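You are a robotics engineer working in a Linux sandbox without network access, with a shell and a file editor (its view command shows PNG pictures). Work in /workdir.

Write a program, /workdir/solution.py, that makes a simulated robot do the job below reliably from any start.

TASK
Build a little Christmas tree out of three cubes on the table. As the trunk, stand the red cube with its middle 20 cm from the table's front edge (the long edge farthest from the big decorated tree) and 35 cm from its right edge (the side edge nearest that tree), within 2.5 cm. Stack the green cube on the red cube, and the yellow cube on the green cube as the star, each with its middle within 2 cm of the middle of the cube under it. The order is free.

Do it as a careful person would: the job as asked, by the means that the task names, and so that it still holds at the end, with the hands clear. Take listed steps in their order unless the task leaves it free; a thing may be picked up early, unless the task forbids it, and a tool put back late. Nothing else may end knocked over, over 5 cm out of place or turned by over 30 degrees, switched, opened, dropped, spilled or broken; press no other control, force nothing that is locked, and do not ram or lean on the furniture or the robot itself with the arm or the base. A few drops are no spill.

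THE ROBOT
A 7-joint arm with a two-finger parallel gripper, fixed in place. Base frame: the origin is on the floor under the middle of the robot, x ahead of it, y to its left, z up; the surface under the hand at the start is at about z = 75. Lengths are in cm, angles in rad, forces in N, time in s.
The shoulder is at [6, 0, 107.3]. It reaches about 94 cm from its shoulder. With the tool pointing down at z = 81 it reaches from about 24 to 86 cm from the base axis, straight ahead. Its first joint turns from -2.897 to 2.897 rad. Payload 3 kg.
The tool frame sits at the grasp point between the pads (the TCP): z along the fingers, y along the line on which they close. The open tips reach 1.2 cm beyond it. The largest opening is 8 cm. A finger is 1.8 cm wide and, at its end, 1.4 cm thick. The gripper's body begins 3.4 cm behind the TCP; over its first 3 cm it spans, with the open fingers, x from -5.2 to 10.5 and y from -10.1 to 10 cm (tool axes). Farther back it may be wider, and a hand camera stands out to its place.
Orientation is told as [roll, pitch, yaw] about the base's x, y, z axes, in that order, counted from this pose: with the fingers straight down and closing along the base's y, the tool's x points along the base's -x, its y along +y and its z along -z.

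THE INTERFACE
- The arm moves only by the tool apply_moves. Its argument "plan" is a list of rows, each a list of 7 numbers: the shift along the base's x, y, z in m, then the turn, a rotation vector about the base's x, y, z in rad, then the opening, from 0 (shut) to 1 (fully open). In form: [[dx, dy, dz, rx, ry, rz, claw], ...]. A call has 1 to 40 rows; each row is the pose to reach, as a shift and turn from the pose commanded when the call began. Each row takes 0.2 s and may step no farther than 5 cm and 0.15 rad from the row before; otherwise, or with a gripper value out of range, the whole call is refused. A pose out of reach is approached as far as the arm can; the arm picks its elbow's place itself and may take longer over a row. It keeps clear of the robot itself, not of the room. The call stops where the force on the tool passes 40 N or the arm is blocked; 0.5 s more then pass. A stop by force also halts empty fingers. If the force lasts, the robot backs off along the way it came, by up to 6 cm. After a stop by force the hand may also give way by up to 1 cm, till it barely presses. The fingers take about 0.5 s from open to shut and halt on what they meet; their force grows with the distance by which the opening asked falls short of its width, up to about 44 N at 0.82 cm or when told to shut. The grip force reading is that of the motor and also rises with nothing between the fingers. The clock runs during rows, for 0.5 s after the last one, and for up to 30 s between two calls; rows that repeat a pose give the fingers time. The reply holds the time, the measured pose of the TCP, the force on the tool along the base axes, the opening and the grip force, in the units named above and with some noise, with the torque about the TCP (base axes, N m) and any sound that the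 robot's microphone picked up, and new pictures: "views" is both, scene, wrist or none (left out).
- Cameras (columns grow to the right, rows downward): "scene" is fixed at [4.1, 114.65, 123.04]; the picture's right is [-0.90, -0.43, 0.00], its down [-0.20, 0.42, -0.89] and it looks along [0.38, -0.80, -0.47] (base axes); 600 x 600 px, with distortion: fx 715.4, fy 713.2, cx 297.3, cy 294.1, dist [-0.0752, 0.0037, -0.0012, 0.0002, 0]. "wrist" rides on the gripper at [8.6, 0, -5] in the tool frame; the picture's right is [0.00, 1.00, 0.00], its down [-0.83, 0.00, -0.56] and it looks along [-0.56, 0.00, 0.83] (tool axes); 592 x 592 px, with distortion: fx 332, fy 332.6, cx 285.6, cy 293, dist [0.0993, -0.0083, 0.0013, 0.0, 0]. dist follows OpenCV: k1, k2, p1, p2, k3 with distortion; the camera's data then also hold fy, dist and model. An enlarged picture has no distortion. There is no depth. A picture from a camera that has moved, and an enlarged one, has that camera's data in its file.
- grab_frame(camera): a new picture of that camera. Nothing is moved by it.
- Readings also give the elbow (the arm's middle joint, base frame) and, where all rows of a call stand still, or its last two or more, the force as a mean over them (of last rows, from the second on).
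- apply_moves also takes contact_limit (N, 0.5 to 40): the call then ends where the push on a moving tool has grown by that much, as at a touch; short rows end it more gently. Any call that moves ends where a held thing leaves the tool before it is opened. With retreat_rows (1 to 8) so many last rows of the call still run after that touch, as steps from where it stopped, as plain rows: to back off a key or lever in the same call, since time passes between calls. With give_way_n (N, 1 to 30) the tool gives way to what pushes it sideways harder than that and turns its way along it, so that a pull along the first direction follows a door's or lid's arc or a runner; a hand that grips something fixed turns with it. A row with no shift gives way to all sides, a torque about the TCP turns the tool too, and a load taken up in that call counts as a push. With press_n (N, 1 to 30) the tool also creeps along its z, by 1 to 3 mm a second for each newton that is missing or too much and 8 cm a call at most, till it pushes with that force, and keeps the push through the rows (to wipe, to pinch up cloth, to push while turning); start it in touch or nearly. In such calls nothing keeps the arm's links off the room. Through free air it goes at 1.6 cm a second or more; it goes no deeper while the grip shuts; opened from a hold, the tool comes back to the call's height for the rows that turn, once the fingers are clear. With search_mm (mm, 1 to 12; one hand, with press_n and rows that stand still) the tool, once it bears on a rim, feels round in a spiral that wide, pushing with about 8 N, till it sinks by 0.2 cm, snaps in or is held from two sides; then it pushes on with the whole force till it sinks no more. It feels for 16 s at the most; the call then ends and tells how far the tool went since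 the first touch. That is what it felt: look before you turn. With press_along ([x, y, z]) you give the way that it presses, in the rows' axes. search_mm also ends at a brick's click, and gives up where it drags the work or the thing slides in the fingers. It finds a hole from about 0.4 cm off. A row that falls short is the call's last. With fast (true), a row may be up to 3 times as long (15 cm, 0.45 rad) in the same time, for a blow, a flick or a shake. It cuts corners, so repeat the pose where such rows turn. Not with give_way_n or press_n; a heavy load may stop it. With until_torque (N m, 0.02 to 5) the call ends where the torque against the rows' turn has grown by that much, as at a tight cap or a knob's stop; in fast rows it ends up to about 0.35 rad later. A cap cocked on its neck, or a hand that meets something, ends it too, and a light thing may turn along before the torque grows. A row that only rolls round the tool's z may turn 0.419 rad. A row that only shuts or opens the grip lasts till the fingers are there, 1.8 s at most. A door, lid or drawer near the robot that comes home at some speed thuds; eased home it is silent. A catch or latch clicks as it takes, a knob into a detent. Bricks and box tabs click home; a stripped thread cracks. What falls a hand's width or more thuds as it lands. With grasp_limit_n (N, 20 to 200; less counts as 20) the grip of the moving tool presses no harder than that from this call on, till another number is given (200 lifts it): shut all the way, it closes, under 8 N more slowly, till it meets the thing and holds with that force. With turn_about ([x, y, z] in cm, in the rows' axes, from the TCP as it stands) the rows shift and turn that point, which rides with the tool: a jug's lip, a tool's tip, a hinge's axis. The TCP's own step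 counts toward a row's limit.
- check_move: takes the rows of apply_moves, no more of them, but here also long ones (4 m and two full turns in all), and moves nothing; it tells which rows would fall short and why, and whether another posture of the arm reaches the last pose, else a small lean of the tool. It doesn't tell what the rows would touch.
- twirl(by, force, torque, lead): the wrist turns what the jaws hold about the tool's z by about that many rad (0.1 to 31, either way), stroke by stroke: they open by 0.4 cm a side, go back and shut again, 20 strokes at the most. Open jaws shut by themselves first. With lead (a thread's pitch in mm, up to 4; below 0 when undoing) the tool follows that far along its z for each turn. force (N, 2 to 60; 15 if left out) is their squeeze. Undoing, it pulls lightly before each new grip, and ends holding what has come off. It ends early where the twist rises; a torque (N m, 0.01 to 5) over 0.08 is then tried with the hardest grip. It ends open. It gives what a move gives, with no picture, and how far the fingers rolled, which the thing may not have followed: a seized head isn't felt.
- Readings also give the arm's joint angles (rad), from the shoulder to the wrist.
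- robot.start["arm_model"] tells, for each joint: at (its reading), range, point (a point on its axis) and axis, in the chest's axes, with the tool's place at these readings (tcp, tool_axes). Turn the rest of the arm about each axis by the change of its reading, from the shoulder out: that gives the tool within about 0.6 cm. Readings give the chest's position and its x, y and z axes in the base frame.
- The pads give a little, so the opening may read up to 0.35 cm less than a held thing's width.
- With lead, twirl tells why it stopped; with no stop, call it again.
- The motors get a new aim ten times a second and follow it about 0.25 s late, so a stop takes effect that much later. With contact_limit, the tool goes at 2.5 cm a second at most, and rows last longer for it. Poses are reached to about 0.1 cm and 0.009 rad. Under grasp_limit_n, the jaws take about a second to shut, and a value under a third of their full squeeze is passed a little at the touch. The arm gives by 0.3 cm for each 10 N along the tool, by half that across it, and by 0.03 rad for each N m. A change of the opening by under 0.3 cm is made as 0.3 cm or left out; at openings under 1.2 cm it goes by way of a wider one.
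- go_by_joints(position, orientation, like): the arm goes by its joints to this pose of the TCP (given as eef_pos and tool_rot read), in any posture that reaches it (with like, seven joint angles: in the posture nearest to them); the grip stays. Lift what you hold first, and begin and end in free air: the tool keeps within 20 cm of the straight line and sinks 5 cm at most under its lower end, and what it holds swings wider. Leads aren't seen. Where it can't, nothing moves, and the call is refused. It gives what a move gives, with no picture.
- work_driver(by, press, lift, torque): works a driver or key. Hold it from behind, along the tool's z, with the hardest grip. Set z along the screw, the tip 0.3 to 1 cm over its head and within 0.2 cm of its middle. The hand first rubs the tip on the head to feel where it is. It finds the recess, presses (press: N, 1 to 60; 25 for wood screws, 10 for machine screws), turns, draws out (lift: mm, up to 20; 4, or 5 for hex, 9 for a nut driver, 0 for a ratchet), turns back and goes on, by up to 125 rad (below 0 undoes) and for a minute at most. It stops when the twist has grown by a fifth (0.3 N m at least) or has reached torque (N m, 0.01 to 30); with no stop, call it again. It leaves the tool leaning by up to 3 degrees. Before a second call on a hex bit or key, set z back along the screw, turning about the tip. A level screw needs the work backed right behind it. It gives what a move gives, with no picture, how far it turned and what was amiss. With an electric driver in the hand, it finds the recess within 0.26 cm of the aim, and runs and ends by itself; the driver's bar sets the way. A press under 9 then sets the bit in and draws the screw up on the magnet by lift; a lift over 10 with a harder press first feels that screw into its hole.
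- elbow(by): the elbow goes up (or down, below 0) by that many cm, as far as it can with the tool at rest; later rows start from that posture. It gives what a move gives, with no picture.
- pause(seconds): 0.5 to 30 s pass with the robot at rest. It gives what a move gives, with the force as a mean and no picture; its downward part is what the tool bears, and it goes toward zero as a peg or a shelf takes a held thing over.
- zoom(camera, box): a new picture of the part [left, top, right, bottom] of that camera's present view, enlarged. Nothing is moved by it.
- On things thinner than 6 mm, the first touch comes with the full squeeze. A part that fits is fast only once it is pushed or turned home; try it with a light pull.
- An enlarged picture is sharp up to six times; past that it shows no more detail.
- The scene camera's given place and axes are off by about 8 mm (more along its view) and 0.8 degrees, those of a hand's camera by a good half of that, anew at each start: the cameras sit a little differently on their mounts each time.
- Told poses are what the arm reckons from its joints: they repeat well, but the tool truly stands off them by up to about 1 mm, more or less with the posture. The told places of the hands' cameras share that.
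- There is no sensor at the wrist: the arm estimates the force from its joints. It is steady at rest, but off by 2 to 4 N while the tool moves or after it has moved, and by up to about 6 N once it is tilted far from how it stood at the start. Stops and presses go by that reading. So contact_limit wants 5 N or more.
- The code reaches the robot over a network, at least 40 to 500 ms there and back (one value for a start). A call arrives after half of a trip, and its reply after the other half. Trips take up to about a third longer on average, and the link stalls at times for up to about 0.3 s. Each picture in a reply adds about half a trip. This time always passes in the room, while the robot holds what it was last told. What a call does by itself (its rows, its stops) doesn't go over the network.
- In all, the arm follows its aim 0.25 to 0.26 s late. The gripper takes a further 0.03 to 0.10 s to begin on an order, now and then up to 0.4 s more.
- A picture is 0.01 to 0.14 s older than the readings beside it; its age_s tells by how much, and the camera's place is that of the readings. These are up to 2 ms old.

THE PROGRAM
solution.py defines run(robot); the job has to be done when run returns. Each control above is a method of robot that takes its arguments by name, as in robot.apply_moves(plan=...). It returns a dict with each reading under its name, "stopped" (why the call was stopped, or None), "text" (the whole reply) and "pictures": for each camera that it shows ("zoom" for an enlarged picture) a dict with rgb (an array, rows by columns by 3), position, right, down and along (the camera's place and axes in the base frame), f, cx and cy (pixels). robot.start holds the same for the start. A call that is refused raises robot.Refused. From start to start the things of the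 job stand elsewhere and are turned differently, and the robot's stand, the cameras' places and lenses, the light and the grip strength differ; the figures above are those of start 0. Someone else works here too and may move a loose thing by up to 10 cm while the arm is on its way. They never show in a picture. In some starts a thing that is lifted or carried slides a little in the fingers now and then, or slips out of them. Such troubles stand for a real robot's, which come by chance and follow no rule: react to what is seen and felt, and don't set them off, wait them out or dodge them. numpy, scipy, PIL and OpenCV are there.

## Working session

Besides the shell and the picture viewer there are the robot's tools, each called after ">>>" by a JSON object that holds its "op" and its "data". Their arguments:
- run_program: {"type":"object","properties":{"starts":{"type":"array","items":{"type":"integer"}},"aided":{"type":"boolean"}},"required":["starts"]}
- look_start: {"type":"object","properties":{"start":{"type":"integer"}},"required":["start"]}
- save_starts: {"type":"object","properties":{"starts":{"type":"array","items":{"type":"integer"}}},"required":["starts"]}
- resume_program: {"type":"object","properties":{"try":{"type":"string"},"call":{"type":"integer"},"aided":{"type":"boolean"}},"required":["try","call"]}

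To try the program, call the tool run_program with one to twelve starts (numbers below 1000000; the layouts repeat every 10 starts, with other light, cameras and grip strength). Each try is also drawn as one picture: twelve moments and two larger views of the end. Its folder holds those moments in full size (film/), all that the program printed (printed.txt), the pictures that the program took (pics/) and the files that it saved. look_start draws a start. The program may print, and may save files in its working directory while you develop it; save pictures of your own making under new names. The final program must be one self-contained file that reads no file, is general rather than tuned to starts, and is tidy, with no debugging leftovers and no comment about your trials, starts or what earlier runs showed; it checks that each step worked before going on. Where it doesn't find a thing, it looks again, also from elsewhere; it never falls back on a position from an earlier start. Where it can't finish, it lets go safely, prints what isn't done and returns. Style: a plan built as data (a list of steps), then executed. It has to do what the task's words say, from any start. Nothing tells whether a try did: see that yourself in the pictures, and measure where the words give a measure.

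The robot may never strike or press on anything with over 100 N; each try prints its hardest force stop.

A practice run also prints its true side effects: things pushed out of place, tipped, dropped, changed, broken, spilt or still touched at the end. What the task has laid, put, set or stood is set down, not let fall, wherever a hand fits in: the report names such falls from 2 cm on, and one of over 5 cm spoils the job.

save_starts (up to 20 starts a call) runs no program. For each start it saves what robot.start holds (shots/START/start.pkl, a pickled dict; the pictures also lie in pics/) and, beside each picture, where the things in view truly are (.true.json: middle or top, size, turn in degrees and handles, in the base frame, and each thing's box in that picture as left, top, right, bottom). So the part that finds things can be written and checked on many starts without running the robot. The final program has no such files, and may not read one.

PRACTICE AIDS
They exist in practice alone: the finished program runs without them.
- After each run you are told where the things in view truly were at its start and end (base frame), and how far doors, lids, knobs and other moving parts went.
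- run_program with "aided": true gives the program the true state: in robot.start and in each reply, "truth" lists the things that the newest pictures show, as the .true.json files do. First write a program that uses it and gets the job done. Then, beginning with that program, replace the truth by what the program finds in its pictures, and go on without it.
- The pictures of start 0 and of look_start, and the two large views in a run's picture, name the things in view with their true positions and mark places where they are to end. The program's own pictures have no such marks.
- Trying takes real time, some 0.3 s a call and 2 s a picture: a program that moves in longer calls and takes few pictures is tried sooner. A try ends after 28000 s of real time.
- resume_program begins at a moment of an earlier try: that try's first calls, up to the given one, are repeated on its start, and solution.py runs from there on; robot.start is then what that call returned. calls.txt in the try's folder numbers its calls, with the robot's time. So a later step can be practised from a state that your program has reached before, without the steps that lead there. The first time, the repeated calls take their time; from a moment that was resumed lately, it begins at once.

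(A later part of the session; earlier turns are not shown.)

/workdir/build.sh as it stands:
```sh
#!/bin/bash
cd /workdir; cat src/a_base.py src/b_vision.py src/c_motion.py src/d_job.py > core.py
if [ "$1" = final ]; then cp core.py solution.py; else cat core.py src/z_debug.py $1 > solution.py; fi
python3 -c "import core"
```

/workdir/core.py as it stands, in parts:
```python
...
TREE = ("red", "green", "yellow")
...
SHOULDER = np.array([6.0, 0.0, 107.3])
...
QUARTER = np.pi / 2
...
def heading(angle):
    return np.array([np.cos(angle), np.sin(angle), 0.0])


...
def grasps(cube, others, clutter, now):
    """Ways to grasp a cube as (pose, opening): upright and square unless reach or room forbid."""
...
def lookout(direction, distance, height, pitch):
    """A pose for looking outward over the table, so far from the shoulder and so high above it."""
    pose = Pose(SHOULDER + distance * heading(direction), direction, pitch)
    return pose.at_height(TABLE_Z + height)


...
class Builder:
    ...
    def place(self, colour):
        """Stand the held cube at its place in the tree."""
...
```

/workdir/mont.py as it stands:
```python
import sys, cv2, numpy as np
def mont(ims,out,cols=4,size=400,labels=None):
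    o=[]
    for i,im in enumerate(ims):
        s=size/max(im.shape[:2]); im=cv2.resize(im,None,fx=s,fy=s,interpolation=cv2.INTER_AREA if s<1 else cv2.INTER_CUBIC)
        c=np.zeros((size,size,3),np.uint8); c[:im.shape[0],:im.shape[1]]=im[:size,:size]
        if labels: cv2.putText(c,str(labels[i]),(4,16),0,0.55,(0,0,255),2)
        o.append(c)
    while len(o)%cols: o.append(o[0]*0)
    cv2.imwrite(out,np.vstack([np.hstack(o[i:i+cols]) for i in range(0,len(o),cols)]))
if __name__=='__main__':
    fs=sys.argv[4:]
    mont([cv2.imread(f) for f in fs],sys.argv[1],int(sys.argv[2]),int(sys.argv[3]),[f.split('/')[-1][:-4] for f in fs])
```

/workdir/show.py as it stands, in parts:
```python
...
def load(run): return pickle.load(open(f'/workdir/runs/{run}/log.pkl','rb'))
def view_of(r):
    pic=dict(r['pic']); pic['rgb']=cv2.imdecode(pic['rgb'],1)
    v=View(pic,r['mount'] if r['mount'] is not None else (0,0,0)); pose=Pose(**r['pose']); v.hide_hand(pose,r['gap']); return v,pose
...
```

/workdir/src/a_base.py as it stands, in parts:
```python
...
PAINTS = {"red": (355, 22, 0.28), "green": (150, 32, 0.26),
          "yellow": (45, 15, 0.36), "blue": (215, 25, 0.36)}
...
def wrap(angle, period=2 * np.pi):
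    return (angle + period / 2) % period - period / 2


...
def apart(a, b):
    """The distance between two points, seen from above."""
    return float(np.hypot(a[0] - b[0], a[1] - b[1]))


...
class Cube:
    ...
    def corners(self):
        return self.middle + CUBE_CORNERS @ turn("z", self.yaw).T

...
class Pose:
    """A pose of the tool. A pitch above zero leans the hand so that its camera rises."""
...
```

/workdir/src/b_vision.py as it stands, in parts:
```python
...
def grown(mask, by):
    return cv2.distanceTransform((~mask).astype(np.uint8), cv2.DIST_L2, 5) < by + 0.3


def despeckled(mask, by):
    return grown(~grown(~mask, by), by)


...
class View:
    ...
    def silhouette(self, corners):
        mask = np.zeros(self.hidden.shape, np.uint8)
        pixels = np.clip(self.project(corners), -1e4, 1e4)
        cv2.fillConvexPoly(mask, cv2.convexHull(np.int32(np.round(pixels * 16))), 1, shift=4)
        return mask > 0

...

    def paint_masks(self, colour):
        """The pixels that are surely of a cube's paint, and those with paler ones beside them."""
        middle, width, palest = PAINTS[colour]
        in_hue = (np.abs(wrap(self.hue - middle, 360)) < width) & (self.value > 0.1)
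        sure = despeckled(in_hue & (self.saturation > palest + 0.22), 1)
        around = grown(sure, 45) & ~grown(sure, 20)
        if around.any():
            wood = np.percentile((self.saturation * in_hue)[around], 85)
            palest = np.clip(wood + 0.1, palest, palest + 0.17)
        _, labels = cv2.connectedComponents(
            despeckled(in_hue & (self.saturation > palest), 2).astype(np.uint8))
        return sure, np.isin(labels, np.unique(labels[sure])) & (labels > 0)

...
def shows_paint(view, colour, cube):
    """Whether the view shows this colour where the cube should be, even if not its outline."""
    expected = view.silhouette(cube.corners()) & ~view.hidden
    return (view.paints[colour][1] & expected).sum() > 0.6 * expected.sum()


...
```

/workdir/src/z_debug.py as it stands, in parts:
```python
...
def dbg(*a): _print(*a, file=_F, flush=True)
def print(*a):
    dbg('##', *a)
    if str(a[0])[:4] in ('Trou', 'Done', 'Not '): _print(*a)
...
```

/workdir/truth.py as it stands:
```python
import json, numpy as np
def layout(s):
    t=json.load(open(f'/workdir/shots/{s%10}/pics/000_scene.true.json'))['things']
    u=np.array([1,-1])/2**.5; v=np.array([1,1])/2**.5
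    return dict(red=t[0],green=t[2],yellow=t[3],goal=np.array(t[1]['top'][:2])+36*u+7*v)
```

View /workdir/pics/a.png

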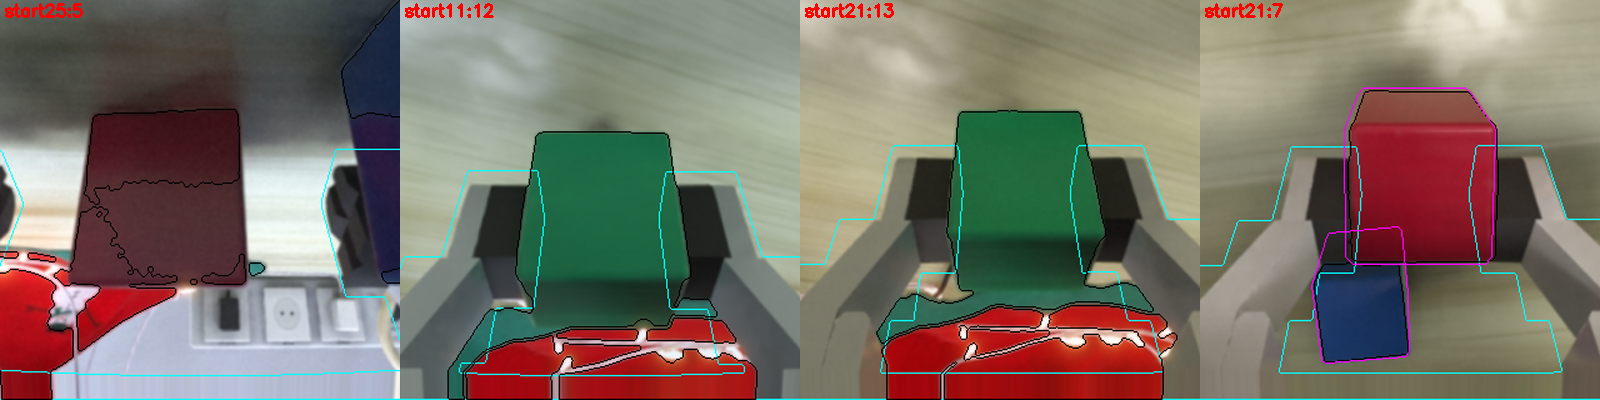

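```bash
cd /workdir; python3 - <<'EOF'
s=open('src/b_vision.py').read()
s=s.replace('''    def paint_masks(self, colour):
        """The pixels that are surely of a cube's paint, and those with paler ones beside them."""
        middle, width, palest = PAINTS[colour]
        in_hue = (np.abs(wrap(self.hue - middle, 360)) < width) & (self.value > 0.1)
        sure = despeckled(in_hue & (self.saturation > palest + 0.22), 1)
        around = grown(sure, 45) & ~grown(sure, 20)
        if around.any():
            wood = np.percentile((self.saturation * in_hue)[around], 85)
            palest = np.clip(wood + 0.1, palest, palest + 0.17)
        _, labels = cv2.connectedComponents(
            despeckled(in_hue & (self.saturation > palest), 2).astype(np.uint8))
''','''    def tint(self, colour):
        """By how much each pixel is richer than the palest shade of a paint; below 0 if not."""
        middle, width, palest = PAINTS[colour]
        in_hue = (np.abs(wrap(self.hue - middle, 360)) < width) & (self.value > 0.1)
        return self.saturation * in_hue - palest

    def paint_masks(self, colour):
        """The pixels that are surely of a cube's paint, and those with paler ones beside them."""
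        tint = self.tint(colour)
        sure = despeckled(tint > 0.22, 1)
        around = grown(sure, 45) & ~grown(sure, 20)
        wood = np.percentile(tint[around], 85) if colour == "yellow" and around.any() else -1.0
        pale = despeckled(tint > np.clip(wood + 0.1, 0, 0.17), 2)
        _, labels = cv2.connectedComponents(pale.astype(np.uint8))
''')
s=s.replace("return (view.paints[colour][1] & expected).sum() > 0.6 * expected.sum()","return ((view.tint(colour) > 0) & expected).sum() > 0.55 * expected.sum()")
open('src/b_vision.py','w').write(s)
EOF
./build.sh; python3 - <<'EOF'
from show import *
o=[]
for run in sorted(glob.glob('runs/00[789]*')):
    for k,r in enumerate(load(run[5:])[:30]):
        pose=Pose(**r['pose'])
        if not r['held'] and pose.place[2]<78:
            v,_=view_of(r); c=min(r['known'],key=lambda c:apart(r['known'][c]['middle'],pose.place)); e=v.silhouette(Cube(**r['known'][c]).corners())&~v.hidden
            o.append(((v.tint(c)>0)&e).sum()/e.sum())
print(np.sort(o)[:12].round(2),len(o))
EOF
```

```text
[0.76 0.78 0.8  0.8  0.81 0.82 0.82 0.83 0.83 0.84 0.84 0.86] 75
```

>>> {"op": "run_program", "data": {"starts": [100,201,302,403,504,605,706,807,908,1009]}}

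```text
start 100: the program ran to its end; ended at 129 s after 72 calls; force stops 0; side effects: none; picture: runs/010_start100/film.png
truly, at the start (base frame, cm): cube middle [29.2, 75.6, 76.5], turned -64.0 degrees; table front edge top [7.1, 63.6, 75.0], turned -45.0 degrees; cube middle [59.8, 48.5, 76.5], turned -167.0 degrees; cube middle [47.9, 56.1, 76.5], turned -58.0 degrees
truly, at the end (base frame, cm): cube middle [37.7, 43.3, 76.5], turned -45.0 degrees; table front edge top [7.1, 63.6, 75.0], turned -45.0 degrees; cube middle [37.6, 43.3, 79.5], turned -135.0 degrees; cube middle [37.5, 43.4, 82.5], turned -45.0 degrees; cube middle [22.3, 73.8, 76.5], turned -45.0 degrees
truly, parts that move: read key slides from 0 (shut) to 2 (open) mm: -0 at the start, -0 to -0 on the way, -0 at the end; turntable key slides from 0 (shut) to 2 (open) mm: -0 at the start, -0 to -0 on the way, -0 at the end
Done: the red, green and yellow cubes stand stacked at the trunk's place.

start 201: the program ran to its end; ended at 118 s after 81 calls; force stops 0; side effects: none; picture: runs/010_start201/film.png
truly, at the start (base frame, cm): cube middle [32.1, 82.6, 76.5], turned -62.0 degrees; table front edge top [3.5, 67.2, 75.0], turned -45.0 degrees; cube middle [62.7, 56.8, 76.5], turned -21.0 degrees; cube middle [46.9, 70.2, 76.5], turned 125.0 degrees
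truly, at the end (base frame, cm): cube middle [34.3, 46.5, 76.5], turned -45.0 degrees; table front edge top [3.5, 67.2, 75.0], turned -45.0 degrees; cube middle [34.3, 46.6, 79.5], turned -45.0 degrees; cube middle [34.6, 46.8, 82.5], turned 135.0 degrees
truly, parts that move: turntable plate turns from 0 (shut) to 360 (open) degrees: 0 at the start, 0 to 0 on the way, 0 at the end
Done: the red, green and yellow cubes stand stacked at the trunk's place.

start 302: the program ran to its end; ended at 108 s after 69 calls; force stops 0; side effects: none; picture: runs/010_start302/film.png
truly, at the start (base frame, cm): cube middle [41.9, 69.1, 76.5], turned 44.0 degrees; table front edge top [10.6, 67.2, 75.0], turned -45.0 degrees; cube middle [61.4, 56.0, 76.5], turned -81.0 degrees; cube middle [53.5, 58.9, 76.5], turned -41.0 degrees; barrel plug middle [72.0, 62.4, 75.5], turned 153.0 degrees
truly, at the end (base frame, cm): cube middle [41.3, 46.4, 76.5], turned 45.0 degrees; table front edge top [10.6, 67.2, 75.0], turned -45.0 degrees; cube middle [41.3, 46.4, 79.5], turned -46.0 degrees; cube middle [41.3, 46.4, 82.5], turned -46.0 degrees
Done: the red, green and yellow cubes stand stacked at the trunk's place.

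start 403: the program ran to its end; ended at 126 s after 71 calls; force stops 0; side effects: none; picture: runs/010_start403/film.png
truly, at the start (base frame, cm): cube middle [33.4, 69.5, 76.5], turned 123.0 degrees; cube middle [59.0, 50.2, 76.5], turned 68.0 degrees; cube middle [47.7, 58.9, 76.5], turned -17.0 degrees
truly, at the end (base frame, cm): cube middle [37.7, 43.1, 76.5], turned 136.0 degrees; cube middle [37.8, 43.2, 79.5], turned 46.0 degrees; cube middle [37.8, 43.2, 82.5], turned -43.0 degrees
Done: the red, green and yellow cubes stand stacked at the trunk's place.

start 504: the program ran to its end; ended at 129 s after 71 calls; force stops 0; side effects: none; picture: runs/010_start504/film.png
truly, at the start (base frame, cm): cube middle [38.1, 67.4, 76.5], turned -68.0 degrees; table front edge top [14.1, 63.6, 75.0], turned -45.0 degrees; cube middle [65.7, 45.7, 76.5], turned -21.0 degrees; cube middle [58.0, 50.1, 76.5], turned -22.0 degrees
truly, at the end (base frame, cm): cube middle [45.0, 42.9, 76.5], turned -45.0 degrees; table front edge top [14.1, 63.6, 75.0], turned -45.0 degrees; cube middle [45.0, 42.9, 79.5], turned -45.0 degrees; cube middle [45.1, 42.9, 82.5], turned -45.0 degrees; cube middle [29.2, 68.8, 76.5], turned -45.0 degrees
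truly, parts that move: read key slides from 0 (shut) to 2 (open) mm: -0 at the start, -0 to -0 on the way, -0 at the end
Done: the red, green and yellow cubes stand stacked at the trunk's place.

start 605: the program ran to its end; ended at 129 s after 71 calls; force stops 0; side effects: none; picture: runs/010_start605/film.png
truly, at the start (base frame, cm): cube middle [37.4, 78.6, 76.5], turned -33.0 degrees; table front edge top [10.6, 67.2, 75.0], turned -45.0 degrees; cube middle [61.4, 61.1, 76.5], turned 80.0 degrees; cube middle [48.8, 68.2, 76.5], turned 27.0 degrees
truly, at the end (base frame, cm): cube middle [41.3, 46.3, 76.5], turned -46.0 degrees; table front edge top [10.6, 67.2, 75.0], turned -45.0 degrees; cube middle [41.4, 46.3, 79.5], turned 44.0 degrees; cube middle [41.4, 46.3, 82.5], turned 44.0 degrees; cube middle [31.2, 77.9, 76.5], turned -45.0 degrees
truly, parts that move: read key slides from 0 (shut) to 2 (open) mm: -0 at the start, -0 to -0 on the way, -0 at the end
Done: the red, green and yellow cubes stand stacked at the trunk's place.

start 706: the program ran to its end; ended at 96 s after 71 calls; force stops 0; side effects: none; picture: runs/010_start706/film.png
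truly, at the start (base frame, cm): cube middle [36.3, 69.4, 76.5], turned -147.0 degrees; table front edge top [10.6, 67.2, 75.0], turned -45.0 degrees; cube middle [58.6, 53.4, 76.5], turned 72.0 degrees; cube middle [43.1, 62.6, 76.5], turned -23.0 degrees; cube middle [25.0, 71.6, 76.5], turned -45.0 degrees
truly, at the end (base frame, cm): cube middle [41.4, 46.7, 76.5], turned -135.0 degrees; table front edge top [10.6, 67.2, 75.0], turned -45.0 degrees; cube middle [41.4, 46.7, 79.5], turned 45.0 degrees; cube middle [41.4, 46.7, 82.5], turned -44.0 degrees; cube middle [25.0, 71.6, 76.5], turned -45.0 degrees
truly, parts that move: read key slides from 0 (shut) to 2 (open) mm: -0 at the start, -0 to -0 on the way, -0 at the end
Done: the red, green and yellow cubes stand stacked at the trunk's place.

start 807: the program ran to its end; ended at 105 s after 69 calls; force stops 0; side effects: none; picture: runs/010_start807/film.png
truly, at the start (base frame, cm): cube middle [46.4, 59.6, 76.5], turned -151.0 degrees; table front edge top [17.7, 46.0, 75.0], turned -45.0 degrees; cube middle [75.9, 36.5, 76.5], turned 112.0 degrees; cube middle [59.2, 48.0, 76.5], turned -15.0 degrees; cube middle [39.2, 57.6, 76.5], turned -45.0 degrees; barrel plug middle [79.0, 41.2, 75.5], turned 153.0 degrees
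truly, at the end (base frame, cm): cube middle [48.3, 25.3, 76.5], turned -135.0 degrees; table front edge top [17.7, 46.0, 75.0], turned -45.0 degrees; cube middle [48.4, 25.4, 79.5], turned 135.0 degrees; cube middle [48.5, 25.4, 82.5], turned -46.0 degrees; cube middle [39.2, 57.6, 76.5], turned -45.0 degrees
Done: the red, green and yellow cubes stand stacked at the trunk's place.

start 908: the program ran to its end; ended at 101 s after 68 calls; force stops 0; side effects: none; picture: runs/010_start908/film.png
truly, at the start (base frame, cm): cube middle [43.3, 73.3, 76.5], turned -32.0 degrees; cube middle [65.0, 56.6, 76.5], turned -160.0 degrees; cube middle [59.8, 58.4, 76.5], turned -51.0 degrees
truly, at the end (base frame, cm): cube middle [41.5, 46.8, 76.5], turned -45.0 degrees; cube middle [41.5, 46.8, 79.5], turned -135.0 degrees; cube middle [41.5, 46.9, 82.5], turned -45.0 degrees; cube middle [30.6, 77.3, 76.5], turned -45.0 degrees
Done: the red, green and yellow cubes stand stacked at the trunk's place.

start 1009: the program ran to its end; ended at 117 s after 72 calls; force stops 0; side effects: none; picture: runs/010_start1009/film.png
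truly, at the start (base frame, cm): cube middle [37.5, 69.1, 76.5], turned -38.0 degrees; cube middle [62.0, 49.0, 76.5], turned -21.0 degrees; cube middle [55.9, 51.1, 76.5], turned -130.0 degrees
truly, at the end (base frame, cm): cube middle [41.2, 46.6, 76.5], turned -45.0 degrees; cube middle [41.2, 46.5, 79.5], turned -45.0 degrees; cube middle [41.3, 46.6, 82.5], turned -135.0 degrees; cube middle [25.5, 72.1, 76.5], turned -45.0 degrees
Done: the red, green and yellow cubes stand stacked at the trunk's place.
```

```bash
cd /workdir; cat > dist.py <<'EOF'
import sys,glob,re,numpy as np
from truth import layout
for run in sorted(sum([glob.glob('/workdir/runs/'+a) for a in sys.argv[1:]],[])):
    L=layout(int(run.split('start')[1])); out=[]; holds=[]
    for l in open(run+'/dbg.txt'):
        m=re.match(r' chose grasp the (\w+) cube \[([^]]*)\]',l)
        if m:
            d=np.linalg.norm(np.array(m[2].split(),float)[:2]-L[m[1]]['centre'][:2])
            if d>2.2: out.append(f'{m[1]} at {d:.1f} from start')
        m=re.search(r'look (\d+).*HOLD \[([^]]*)\] (\S+)',l)
        if m:
            h=np.array(m[2].split(),float)
            if abs(h[0])>.35 or not .1<h[2]<.85: out.append(f'hold{m[1]} {h[0]},{h[2]},{m[3]}')
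        if 'chk' in l or ('stopped' in l and 'as was asked' not in l) or 'sound' in l: out.append(l[-120:].strip())
    if out: print(run[14:],*out,sep='; ')
EOF
python3 dist.py '010*'; python3 -c "
import cv2; im=cv2.imread('runs/010_start201/film.png'); print(im.shape); cv2.imwrite('pics/a.png',cv2.resize(im,None,fx=.75,fy=.75,interpolation=cv2.INTER_AREA))"
```

```text
010_start605; hold5 -0.1,0.89,-0.40; hold6 -0.22,1.02,-0.40; hold7 -0.21,1.03,-0.40
(1000, 1280, 3)
```

View /workdir/pics/a.png

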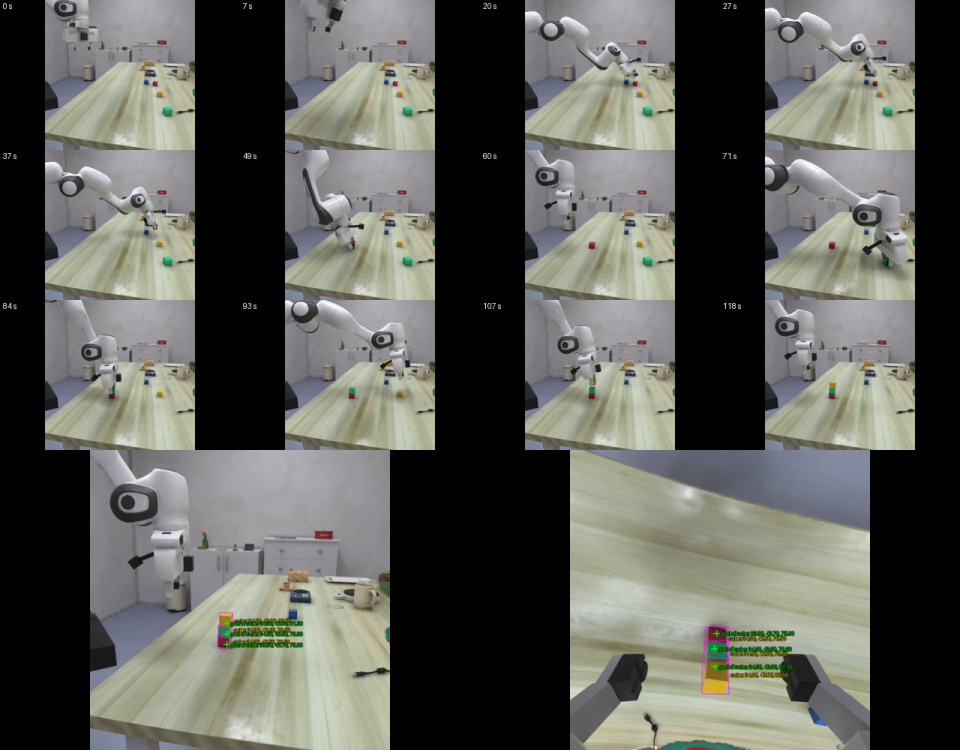

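```bash
cd /workdir; cat > t6.py <<'EOF'
import pickle
from core import *
from truth import layout
B=pickle.load(open('blue.pkl','rb')); rng=np.random.default_rng(1); n=0; bad=[]; sk=[]
for i in range(500):
    s=i%10; L=layout(s)
    cubes={c:Cube(np.array(L[c]['centre']),np.radians(L[c]['yaw'])) for c in TREE}; cubes['blue']=Cube(B[s],np.pi/4)
    m=rng.choice(list(cubes)); cubes[m]=Cube(cubes[m].middle+rng.uniform(2,10)*heading(rng.uniform(0,7)),rng.uniform(0,2))
    if any(apart(cubes[m].middle,x.middle)<4.0 for k,x in cubes.items() if k!=m) or apart(cubes[m].middle,SHOULDER)>89.5: continue
    n+=1
    for c in TREE:
        x=cubes.pop(c); near=min((round(apart(x.middle,y.middle),1),k) for k,y in cubes.items())
        if apart(x.middle,SHOULDER)<80 and near[0]>6: continue
        g=grasps(x,list(cubes.values()),(),lookout(.9,45,16,0))
        if not g: bad.append((s,str(m),c,round(apart(x.middle,SHOULDER),1),near))
        else: sk.append(round(abs(wrap(g[0][0].yaw-x.yaw,QUARTER)),1))
print(n,len(bad),np.unique(sk,return_counts=True)); print(*bad,sep='\n')
EOF
time python3 t6.py
```

```text
453 0 (array([0. , 0.1, 0.2, 0.3, 0.4]), array([324,  30,   6,  27,   1]))

real	1m22.572s
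user	1m22.618s
sys	0m0.052s
```

```bash
cd /workdir && cat build.sh && wc -l src/*.py && cat src/a_base.py src/b_vision.py
```

```text
#!/bin/bash
cd /workdir; cat src/a_base.py src/b_vision.py src/c_motion.py src/d_job.py > core.py
if [ "$1" = final ]; then cp core.py solution.py; else cat core.py src/z_debug.py $1 > solution.py; fi
python3 -c "import core"
  157 src/a_base.py
  295 src/b_vision.py
  183 src/c_motion.py
  283 src/d_job.py
   54 src/z_debug.py
  972 total
"""Build a little Christmas tree of three cubes: red trunk, green crown, yellow star.

Lengths are in cm and angles in rad, in the base frame unless said otherwise.
"""
from dataclasses import dataclass, replace
from functools import lru_cache
from itertools import permutations, product

import cv2
import numpy as np
from scipy.optimize import least_squares
from scipy.spatial.distance import cdist
from scipy.spatial.transform import Rotation

# The job.
TREE = ("red", "green", "yellow")
FROM_FRONT, FROM_RIGHT = 20.0, 35.0
TRUNK_TOLERANCE, STACK_TOLERANCE = 1.6, 1.1
TABLE_Z = 75.0
SIDE, BEVEL = 3.0, 0.15

# Each paint's hue and its spread in degrees, and its least saturation. Blue is only avoided.
PAINTS = {"red": (355, 22, 0.28), "green": (150, 32, 0.26),
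          "yellow": (45, 15, 0.36), "blue": (215, 25, 0.36)}
LEAST_OVERLAP = 0.55

# The arm: shoulder to wrist when stretched, and wrist to TCP along and across the tool.
SHOULDER = np.array([6.0, 0.0, 107.3])
ARM_LENGTH, WRIST_ALONG, WRIST_ACROSS = 71.8, 20.7, 8.8
TWIST_RANGE = (-1.95, 3.55)

# The hand, in the tool frame.
FINGERS_DOWN = np.diag([-1.0, 1.0, -1.0])
FULL_GAP = 8.0
PAD_MIDDLE = np.array([0.0, 0.5, 0.2])
PAD_AREA = 3.5
FINGER_BOXES = [((-0.9, 0.0, -0.7), (0.9, 1.45, 1.2)),
                ((-1.0, 0.8, -1.6), (1.0, 2.1, -0.7)),
                ((-1.1, 1.3, -3.4), (1.1, 2.7, -1.6))]
BODY_BOXES = [((-2.0, -10.2, -6.4), (2.0, 10.2, -3.4)),
              ((-2.9, -10.4, -12.0), (2.9, 10.4, -6.4)),
              ((-5.2, -1.7, -8.6), (-3.0, 1.7, -4.6)),
              ((7.8, -1.4, -8.7), (11.5, 1.4, -5.0))]

# The way of working.
PITCHES = np.linspace(-0.4, 0.9, 14)
TIP_HEIGHT = 0.65
RELEASE_GAP = 5.0
TOUCH_FORCE = 6.0
CARRY_STRIDE = 3.0
CLEAR_HEIGHT = TABLE_Z + 15.0
ROUNDS = 8
# Where to look from: turn to the side, distance from the shoulder, height and pitch.
LOOKOUTS = [(-0.1, 50, 35, 0.3), (-0.55, 48, 35, 0.4), (0.45, 50, 35, 0.2), (0.1, 60, 28, 0.1),
            (-0.2, 40, 38, 0.5), (-1.1, 48, 35, 0.4), (1.0, 48, 35, 0.4)]

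UP = np.array([0.0, 0.0, 1.0])
QUARTER = np.pi / 2
CUBE_CORNERS = np.array([(SIDE / 2 - BEVEL * cut) * signs
                         for signs in product((-1, 1), repeat=3) for cut in 1 - np.eye(3)])


class StepFailed(Exception):
    """A step did not have the result that it should."""


# ---------------------------------------------------------------- geometry

def wrap(angle, period=2 * np.pi):
    return (angle + period / 2) % period - period / 2


def heading(angle):
    return np.array([np.cos(angle), np.sin(angle), 0.0])


def turn(axis, angle):
    return Rotation.from_euler(axis, angle).as_matrix()


def apart(a, b):
    """The distance between two points, seen from above."""
    return float(np.hypot(a[0] - b[0], a[1] - b[1]))


def bearing(point):
    """The direction from the shoulder to a point, seen from above."""
    return float(np.arctan2(point[1] - SHOULDER[1], point[0] - SHOULDER[0]))


def at_level(point, level):
    """The middle of a cube that stands at this point on so many other cubes."""
    return np.array([point[0], point[1], TABLE_Z + SIDE * (level + 0.5)])


@dataclass(frozen=True, eq=False)
class Cube:
    middle: np.ndarray
    yaw: float

    @property
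    def level(self):
        return int((self.middle[2] - TABLE_Z) // SIDE)

    def corners(self):
        return self.middle + CUBE_CORNERS @ turn("z", self.yaw).T

    def rests_on(self, other, within=0.75 * SIDE):
        return self.level == other.level + 1 and apart(self.middle, other.middle) < within

    def distance(self, points):
        """How near the points come to the cube; below zero inside it."""
        beyond = np.abs((points - self.middle) @ turn("z", self.yaw)) - SIDE / 2
        outside = np.linalg.norm(np.maximum(beyond, 0), axis=1)
        return float((outside + np.minimum(beyond.max(axis=1), 0)).min())


@dataclass(frozen=True, eq=False)
class Pose:
    """A pose of the tool. A pitch above zero leans the hand so that its camera rises."""
    place: np.ndarray
    yaw: float
    pitch: float = 0.0
    roll: float = 0.0

    @property
    def axes(self):
        return turn("xyz", [self.roll, self.pitch, self.yaw]) @ FINGERS_DOWN

    @property
    def twist(self):
        """The yaw counted from the arm's own direction, on the wrist's side of the circle."""
        centre = np.mean(TWIST_RANGE)
        return wrap(self.yaw - bearing(self.place) - centre) + centre

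    def to_base(self, points):
        return self.place + points @ self.axes.T

    def at_height(self, z):
        return replace(self, place=np.array([*self.place[:2], z]))

    def raised(self, by):
        return self.at_height(self.place[2] + by)


@dataclass(frozen=True, eq=False)
class Hold:
    """A held cube's middle in the tool frame, and the tool's pitch at which the cube is level."""
    offset: np.ndarray
    pitch: float


def finger_boxes(gap):
    """Both fingers at this opening, as boxes given by two opposite corners."""
    return [(np.array(box) + [0, gap / 2, 0]) * [1, side, 1]
            for box in FINGER_BOXES for side in (-1, 1)]


# ---------------------------------------------------------------- vision

def grown(mask, by):
    return cv2.distanceTransform((~mask).astype(np.uint8), cv2.DIST_L2, 5) < by + 0.3


def despeckled(mask, by):
    return grown(~grown(~mask, by), by)


def blobs(mask, least_area):
    """The connected parts of a mask, the largest first, each with its centre."""
    count, labels, stats, centres = cv2.connectedComponentsWithStats(mask.astype(np.uint8))
    areas = stats[:, cv2.CC_STAT_AREA]
    return [(labels == i, centres[i]) for i in sorted(range(1, count), key=lambda i: -areas[i])
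            if areas[i] >= least_area]


def outline_of(mask):
    contours, _ = cv2.findContours(mask.astype(np.uint8), cv2.RETR_EXTERNAL,
                                   cv2.CHAIN_APPROX_NONE)
    return max(contours, key=len)[:, 0]


class View:
    """A picture, freed of distortion, with its camera."""

    def __init__(self, picture, mount_error=(0.0, 0.0, 0.0)):
        self.axes = np.array([picture[name] for name in ("right", "down", "along")], float)
        self.place = np.array(picture["position"], float) + np.array(mount_error) @ self.axes
        self.lens = np.array([[picture["f"], 0, picture["cx"]],
                              [0, picture.get("fy", picture["f"]), picture["cy"]],
                              [0, 0, 1]], float)
        raw = np.asarray(picture["rgb"], np.float32) / 255
        rows, columns = raw.shape[:2]
        u, v = cv2.initUndistortRectifyMap(self.lens, np.array(picture.get("dist", [0.0] * 5)),
                                           None, self.lens, (columns, rows), cv2.CV_32FC1)
        straight = cv2.remap(raw, u, v, cv2.INTER_LINEAR, borderMode=cv2.BORDER_REPLICATE)
        self.rgb = cv2.GaussianBlur(straight, (0, 0), 0.7)
        self.hue, self.saturation, self.value = cv2.split(cv2.cvtColor(self.rgb, cv2.COLOR_RGB2HSV))
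        self.cut_off = (u < 0) | (v < 0) | (u > columns - 1) | (v > rows - 1)
        self.cut_off[[0, -1], :] = self.cut_off[:, [0, -1]] = True
        self.hidden = self.cut_off.copy()
        self.paints = {colour: self.paint_masks(colour) for colour in PAINTS}

    def project(self, points):
        seen = (points - self.place) @ self.axes.T @ self.lens.T
        return seen[..., :2] / np.maximum(seen[..., 2:], 0.1)

    def rays(self, pixels):
        """Directions through pixels in the camera's own axes, of unit depth."""
        return np.insert(np.asarray(pixels, float), 2, 1.0, axis=-1) @ np.linalg.inv(self.lens).T

    def on_plane(self, pixels, z):
        """Where the pixels' rays come down to this height; far away if they never do."""
        rays = self.rays(pixels) @ self.axes
        return self.place + rays * (z - self.place[2]) / np.minimum(rays[..., 2:], -1e-3)

    def silhouette(self, corners):
        mask = np.zeros(self.hidden.shape, np.uint8)
        pixels = np.clip(self.project(corners), -1e4, 1e4)
        cv2.fillConvexPoly(mask, cv2.convexHull(np.int32(np.round(pixels * 16))), 1, shift=4)
        return mask > 0

    def hide_hand(self, pose, gap):
        """Mark what the hand's body cuts off from the picture and what its fingers hide."""
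        def shape(box):
            return grown(self.silhouette(pose.to_base(np.array(list(product(*zip(*box)))))), 2)

        self.cut_off |= shape(BODY_BOXES[0])
        self.hidden = self.cut_off | np.any([shape(box) for box in finger_boxes(gap)], axis=0)

    def tint(self, colour):
        """By how much each pixel is richer than the palest shade of a paint; below 0 if not."""
        middle, width, palest = PAINTS[colour]
        in_hue = (np.abs(wrap(self.hue - middle, 360)) < width) & (self.value > 0.1)
        return self.saturation * in_hue - palest

    def paint_masks(self, colour):
        """The pixels that are surely of a cube's paint, and those with paler ones beside them."""
        tint = self.tint(colour)
        sure = despeckled(tint > 0.22, 1)
        around = grown(sure, 45) & ~grown(sure, 20)
        wood = np.percentile(tint[around], 85) if colour == "yellow" and around.any() else -1.0
        pale = despeckled(tint > np.clip(wood + 0.1, 0, 0.17), 2)
        _, labels = cv2.connectedComponents(pale.astype(np.uint8))
        return sure, np.isin(labels, np.unique(labels[sure])) & (labels > 0)

    def covered(self, but=None):
        """The pixels taken by the hand and by painted things, but for those of one colour."""
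        return np.any([self.hidden, *(self.paints[c][1] for c in PAINTS if c != but)], axis=0)


def shows_paint(view, colour, cube):
    """Whether the view shows this colour where the cube should be, even if not its outline."""
    expected = view.silhouette(cube.corners()) & ~view.hidden
    return ((view.tint(colour) > 0) & expected).sum() > 0.55 * expected.sum()


def find_pad(view, pixel):
    """The centre and area of the dark finger pad near a pixel, cut where its outline is sharpest."""
    left, top = np.maximum(pixel.astype(int) - 95, 0)
    window = view.value[top:top + 190, left:left + 190]
    cuts = []
    for threshold in np.percentile(window, 4) * 1.07 ** np.arange(2, 20):
        parts = blobs(despeckled(window < threshold, 4), 1500)
        if parts and parts[0][0].sum() < 9000:
            cuts.append((parts[0][1] + [left, top], parts[0][0].sum()))
    if len(cuts) < 3:
        return None
    areas = np.array([area for _, area in cuts])
    return cuts[1 + np.argmin(areas[2:] / areas[:-2])]


def find_mount_error(picture, pose, gap):
    """How far the hand camera sits from its told place, judged by where it sees the two pads."""
    view = View(picture)
    pads = pose.to_base((PAD_MIDDLE + [0, gap / 2, 0]) * np.array([[1, -1, 1], [1, 1, 1]]))
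    found = [find_pad(view, pixel) for pixel in view.project(pads)]
    if any(pad is None for pad in found):
        return None
    centres, areas = zip(*found)
    rays = view.rays(centres)
    depth = np.linalg.norm(pads[1] - pads[0]) / np.linalg.norm(rays[1] - rays[0])
    error = view.axes @ (pads.mean(axis=0) - view.place) - depth * rays.mean(axis=0)
    sizes = np.array(areas) * (depth / view.lens[0, 0]) ** 2 / PAD_AREA
    return error if np.abs(sizes - 1).max() < 0.2 and np.linalg.norm(error) < 3 else None


def fit_cube(view, blob, covered, corners_at, guesses):
    """Fit a cube's silhouette to a blob that may go on behind the covered pixels.

    Glare may have bleached a part of the cube, so an outline that runs inside the silhouette
    counts for less than one outside it. Returns the best parameters for corners_at, and how
    well the two shapes agree, from 0 to 1.
    """
    outline = outline_of(blob)
    outline = outline[::1 + len(outline) // 150]
    in_the_open = ~grown(covered, 4)[outline[:, 1], outline[:, 0]]

    def overhang(unknowns):
        *parameters, inset = unknowns
        pixels = view.project(corners_at(parameters))
        hull = pixels[cv2.convexHull(pixels.astype(np.float32), returnPoints=False)[:, 0]]
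        normals = (np.roll(hull, -1, axis=0) - hull)[:, ::-1] * [1, -1]
        normals /= np.linalg.norm(normals, axis=1, keepdims=True) + 1e-9
        return (outline @ normals.T - (hull * normals).sum(axis=1)).max(axis=1) + inset

    def misses(unknowns):
        over = overhang(unknowns)
        inside = in_the_open * (np.arctan(over) + 0.1 * np.arcsinh(over))
        return np.append(np.where(over > 0, 2 * np.arcsinh(over / 2), inside),
                         4 * (unknowns[-1] - 0.6))

    fits = [least_squares(misses, [*guess, 0.6], max_nfev=40) for guess in guesses]
    best = min(fits, key=lambda fit: fit.cost).x
    model = view.silhouette(corners_at(best[:-1]))
    on_edge = in_the_open & (np.abs(overhang(best)) < 1.5)
    plausible = (blob.sum() > 0.2 * model.sum()
                 and (blob & grown(model, 1)).sum() > 0.93 * blob.sum()
                 and on_edge.sum() > max(0.45 * in_the_open.sum(), 0.25 * len(outline)))
    overlap = (blob & model).sum() / (blob | model & ~grown(covered, 3)).sum()
    return best[:-1], overlap * plausible


def cube_candidates(view, colour, level, supports):
    """Cubes of a colour at a level that would explain the view, each with how well."""
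    covered = view.covered(but=colour)
    for paint in view.paints[colour]:
        for blob, centre in blobs(paint, 60)[:12]:
            rough = view.on_plane(centre, at_level(centre, level)[2])
            if level and not any(apart(rough, other.middle) < 1.5 * SIDE for other in supports):
                continue
            size = blob.sum() / (view.silhouette(Cube(rough, 0).corners()).sum() + 1)
            if apart(rough, SHOULDER) > 98 or not 0.15 < size < 2:
                continue
            if (grown(blob, 12) & paint).sum() > 1.25 * blob.sum():
                continue
            (x, y, yaw), quality = fit_cube(
                view, blob, covered, lambda p: Cube(at_level(p, level), p[2]).corners(),
                [[*rough[:2], yaw] for yaw in np.arange(4) * QUARTER / 4])
            cube = Cube(at_level((x, y), level), wrap(yaw, QUARTER))
            if not level or any(cube.rests_on(other) for other in supports):
                yield cube, quality


def find_cubes(view, known, skip=None):
    """The cubes that a view shows, by colour.

    A cube counts as raised only with another one under it; in that case it more likely
    stands on that one than right behind it.
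    """
    found, best = {}, dict.fromkeys(PAINTS, 0.0)
    for level, colour in product(range(len(TREE)), (c for c in PAINTS if c != skip)):
        supports = [cube for c, cube in {**known, **found}.items()
                    if c != colour and cube.level == level - 1]
        for cube, quality in cube_candidates(view, colour, level, supports):
            score = quality * (1 + 0.15 * level)
            if quality > LEAST_OVERLAP and score > best[colour]:
                found[colour], best[colour] = cube, score
    return found


def faces_within(view, paint, region):
    """The paint's patches that lie mostly in a region, parted from the rest at sharp edges."""
    contrast = cv2.morphologyEx(np.log(view.rgb + 0.05), cv2.MORPH_GRADIENT, np.ones((3, 3)))
    faces = np.zeros_like(paint)
    for patch, _ in blobs(despeckled(paint & (contrast.max(axis=2) < 0.16), 2), 200):
        if (patch & region).sum() > 0.5 * patch.sum():
            faces |= patch
    return grown(faces, 5) & paint


def find_hold(view, colour, pose, last):
    """How the cube sits between the fingers now, or None if it cannot be made out."""
    def corners_at(p):
        return pose.to_base(np.array(p[:3]) + CUBE_CORNERS @ turn("y", p[3]))

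    guesses = [[*last.offset, last.pitch + extra] for extra in (0.0, -0.5, 0.5)]
    expected = view.silhouette(corners_at(guesses[0]))
    hold, best = None, LEAST_OVERLAP
    for paint in view.paints[colour]:
        for mask in (paint, faces_within(view, paint, expected)):
            for blob in (blob for blob, _ in blobs(mask, 2000) if (blob & expected).any()):
                (x, y, z, pitch), quality = fit_cube(view, blob, view.cut_off, corners_at, guesses)
                if quality > best and np.hypot(x, z) < SIDE and abs(y) < 0.5:
                    turned = wrap(pitch - last.pitch, QUARTER)
                    pitch = last.pitch + (turned if abs(turned) > 0.2 else 0.0)
                    hold, best = Hold(np.array([x, 0.0, z]), pitch), quality
    return hold


def find_clutter(view, near):
    """Points of low dark things, such as a plug and its lead, around a place on the table."""
    dark = (view.value < 0.35 * np.median(view.value)) & ~grown(view.covered(), 8)
    points = view.on_plane(np.argwhere(dark[::4, ::4])[:, ::-1] * 4, TABLE_Z + 0.8)
    return points[np.linalg.norm(points - near, axis=1) < 9]


def find_table_edges(view):
    """The straight borders of the wood, each as (inward normal, offset, length seen)."""
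    lightness, _, yellowness = cv2.split(cv2.cvtColor(view.rgb, cv2.COLOR_RGB2Lab))
    woodiness = np.uint8(np.clip(2 * (yellowness + 0.35 * lightness) + 60, 0, 255))
    woodiness = cv2.medianBlur(woodiness, 5)
    hidden = grown(view.hidden, 6)
    threshold, _ = cv2.threshold(woodiness[~hidden], 0, 1, cv2.THRESH_OTSU)
    parts = blobs(despeckled((woodiness > threshold) & ~hidden, 2), 20000)
    if not parts:
        return []
    wood = parts[0][0]
    outline = outline_of(wood)
    step = cv2.morphologyEx(woodiness, cv2.MORPH_GRADIENT, np.ones((7, 7), np.uint8))
    sharp = (step > 18) & ~grown(hidden, 3)
    points = view.on_plane(outline[sharp[outline[:, 1], outline[:, 0]]], TABLE_Z)[:, :2]
    points = points[np.linalg.norm(points - view.place[:2], axis=1) < 70]
    surface = view.on_plane(np.argwhere(wood)[::50, ::-1], TABLE_Z)[:, :2]

    edges, chance = [], np.random.default_rng(0)
    for _ in range(5):
        if len(points) < 60:
            break
        a, b = points[chance.integers(len(points), size=(2, 300))]
        normals = (b - a)[:, ::-1] * [1, -1] + 1e-9
        normals /= np.linalg.norm(normals, axis=1, keepdims=True)
        near = np.abs(points @ normals.T - (a * normals).sum(axis=1)) < 0.25
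        on_line = near[:, near.sum(axis=0).argmax()]
        line, points = points[on_line], points[~on_line]
        if len(line) < 60:
            break
        along, normal = np.linalg.svd(line - line.mean(axis=0), full_matrices=False)[2]
        depths = (surface - line.mean(axis=0)) @ normal
        if np.median(depths) < 0:
            normal, depths = -normal, -depths
        length = np.ptp(np.percentile(line @ along, [3, 97]))
        if length > 12 and np.mean(depths < -1) < 0.03:
            edges.append((normal, normal @ line.mean(axis=0), length))
    return edges


def find_trunk_spot(view):
    """Where the trunk belongs, measured from the table's corner at the robot's end.

    The big tree stands at the far side of that end, so the two edges that meet there
    are the front one and, to the right of someone who faces it, the right one.
    """
    spots = []
    for (front, front_at, a), (right, right_at, b) in permutations(find_table_edges(view), 2):
        yaw = np.arctan2(front[1], front[0])
        if abs(wrap(np.arctan2(right[1], right[0]) - yaw - QUARTER)) < 0.07:
            point = np.linalg.solve([front, right], [front_at + FROM_FRONT, right_at + FROM_RIGHT])
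            if 25 < apart(point, SHOULDER) < 88:
                spots.append((min(a, b), Cube(at_level(point, 0), yaw)))
    return max(spots, key=lambda spot: spot[0])[1] if spots else None
```

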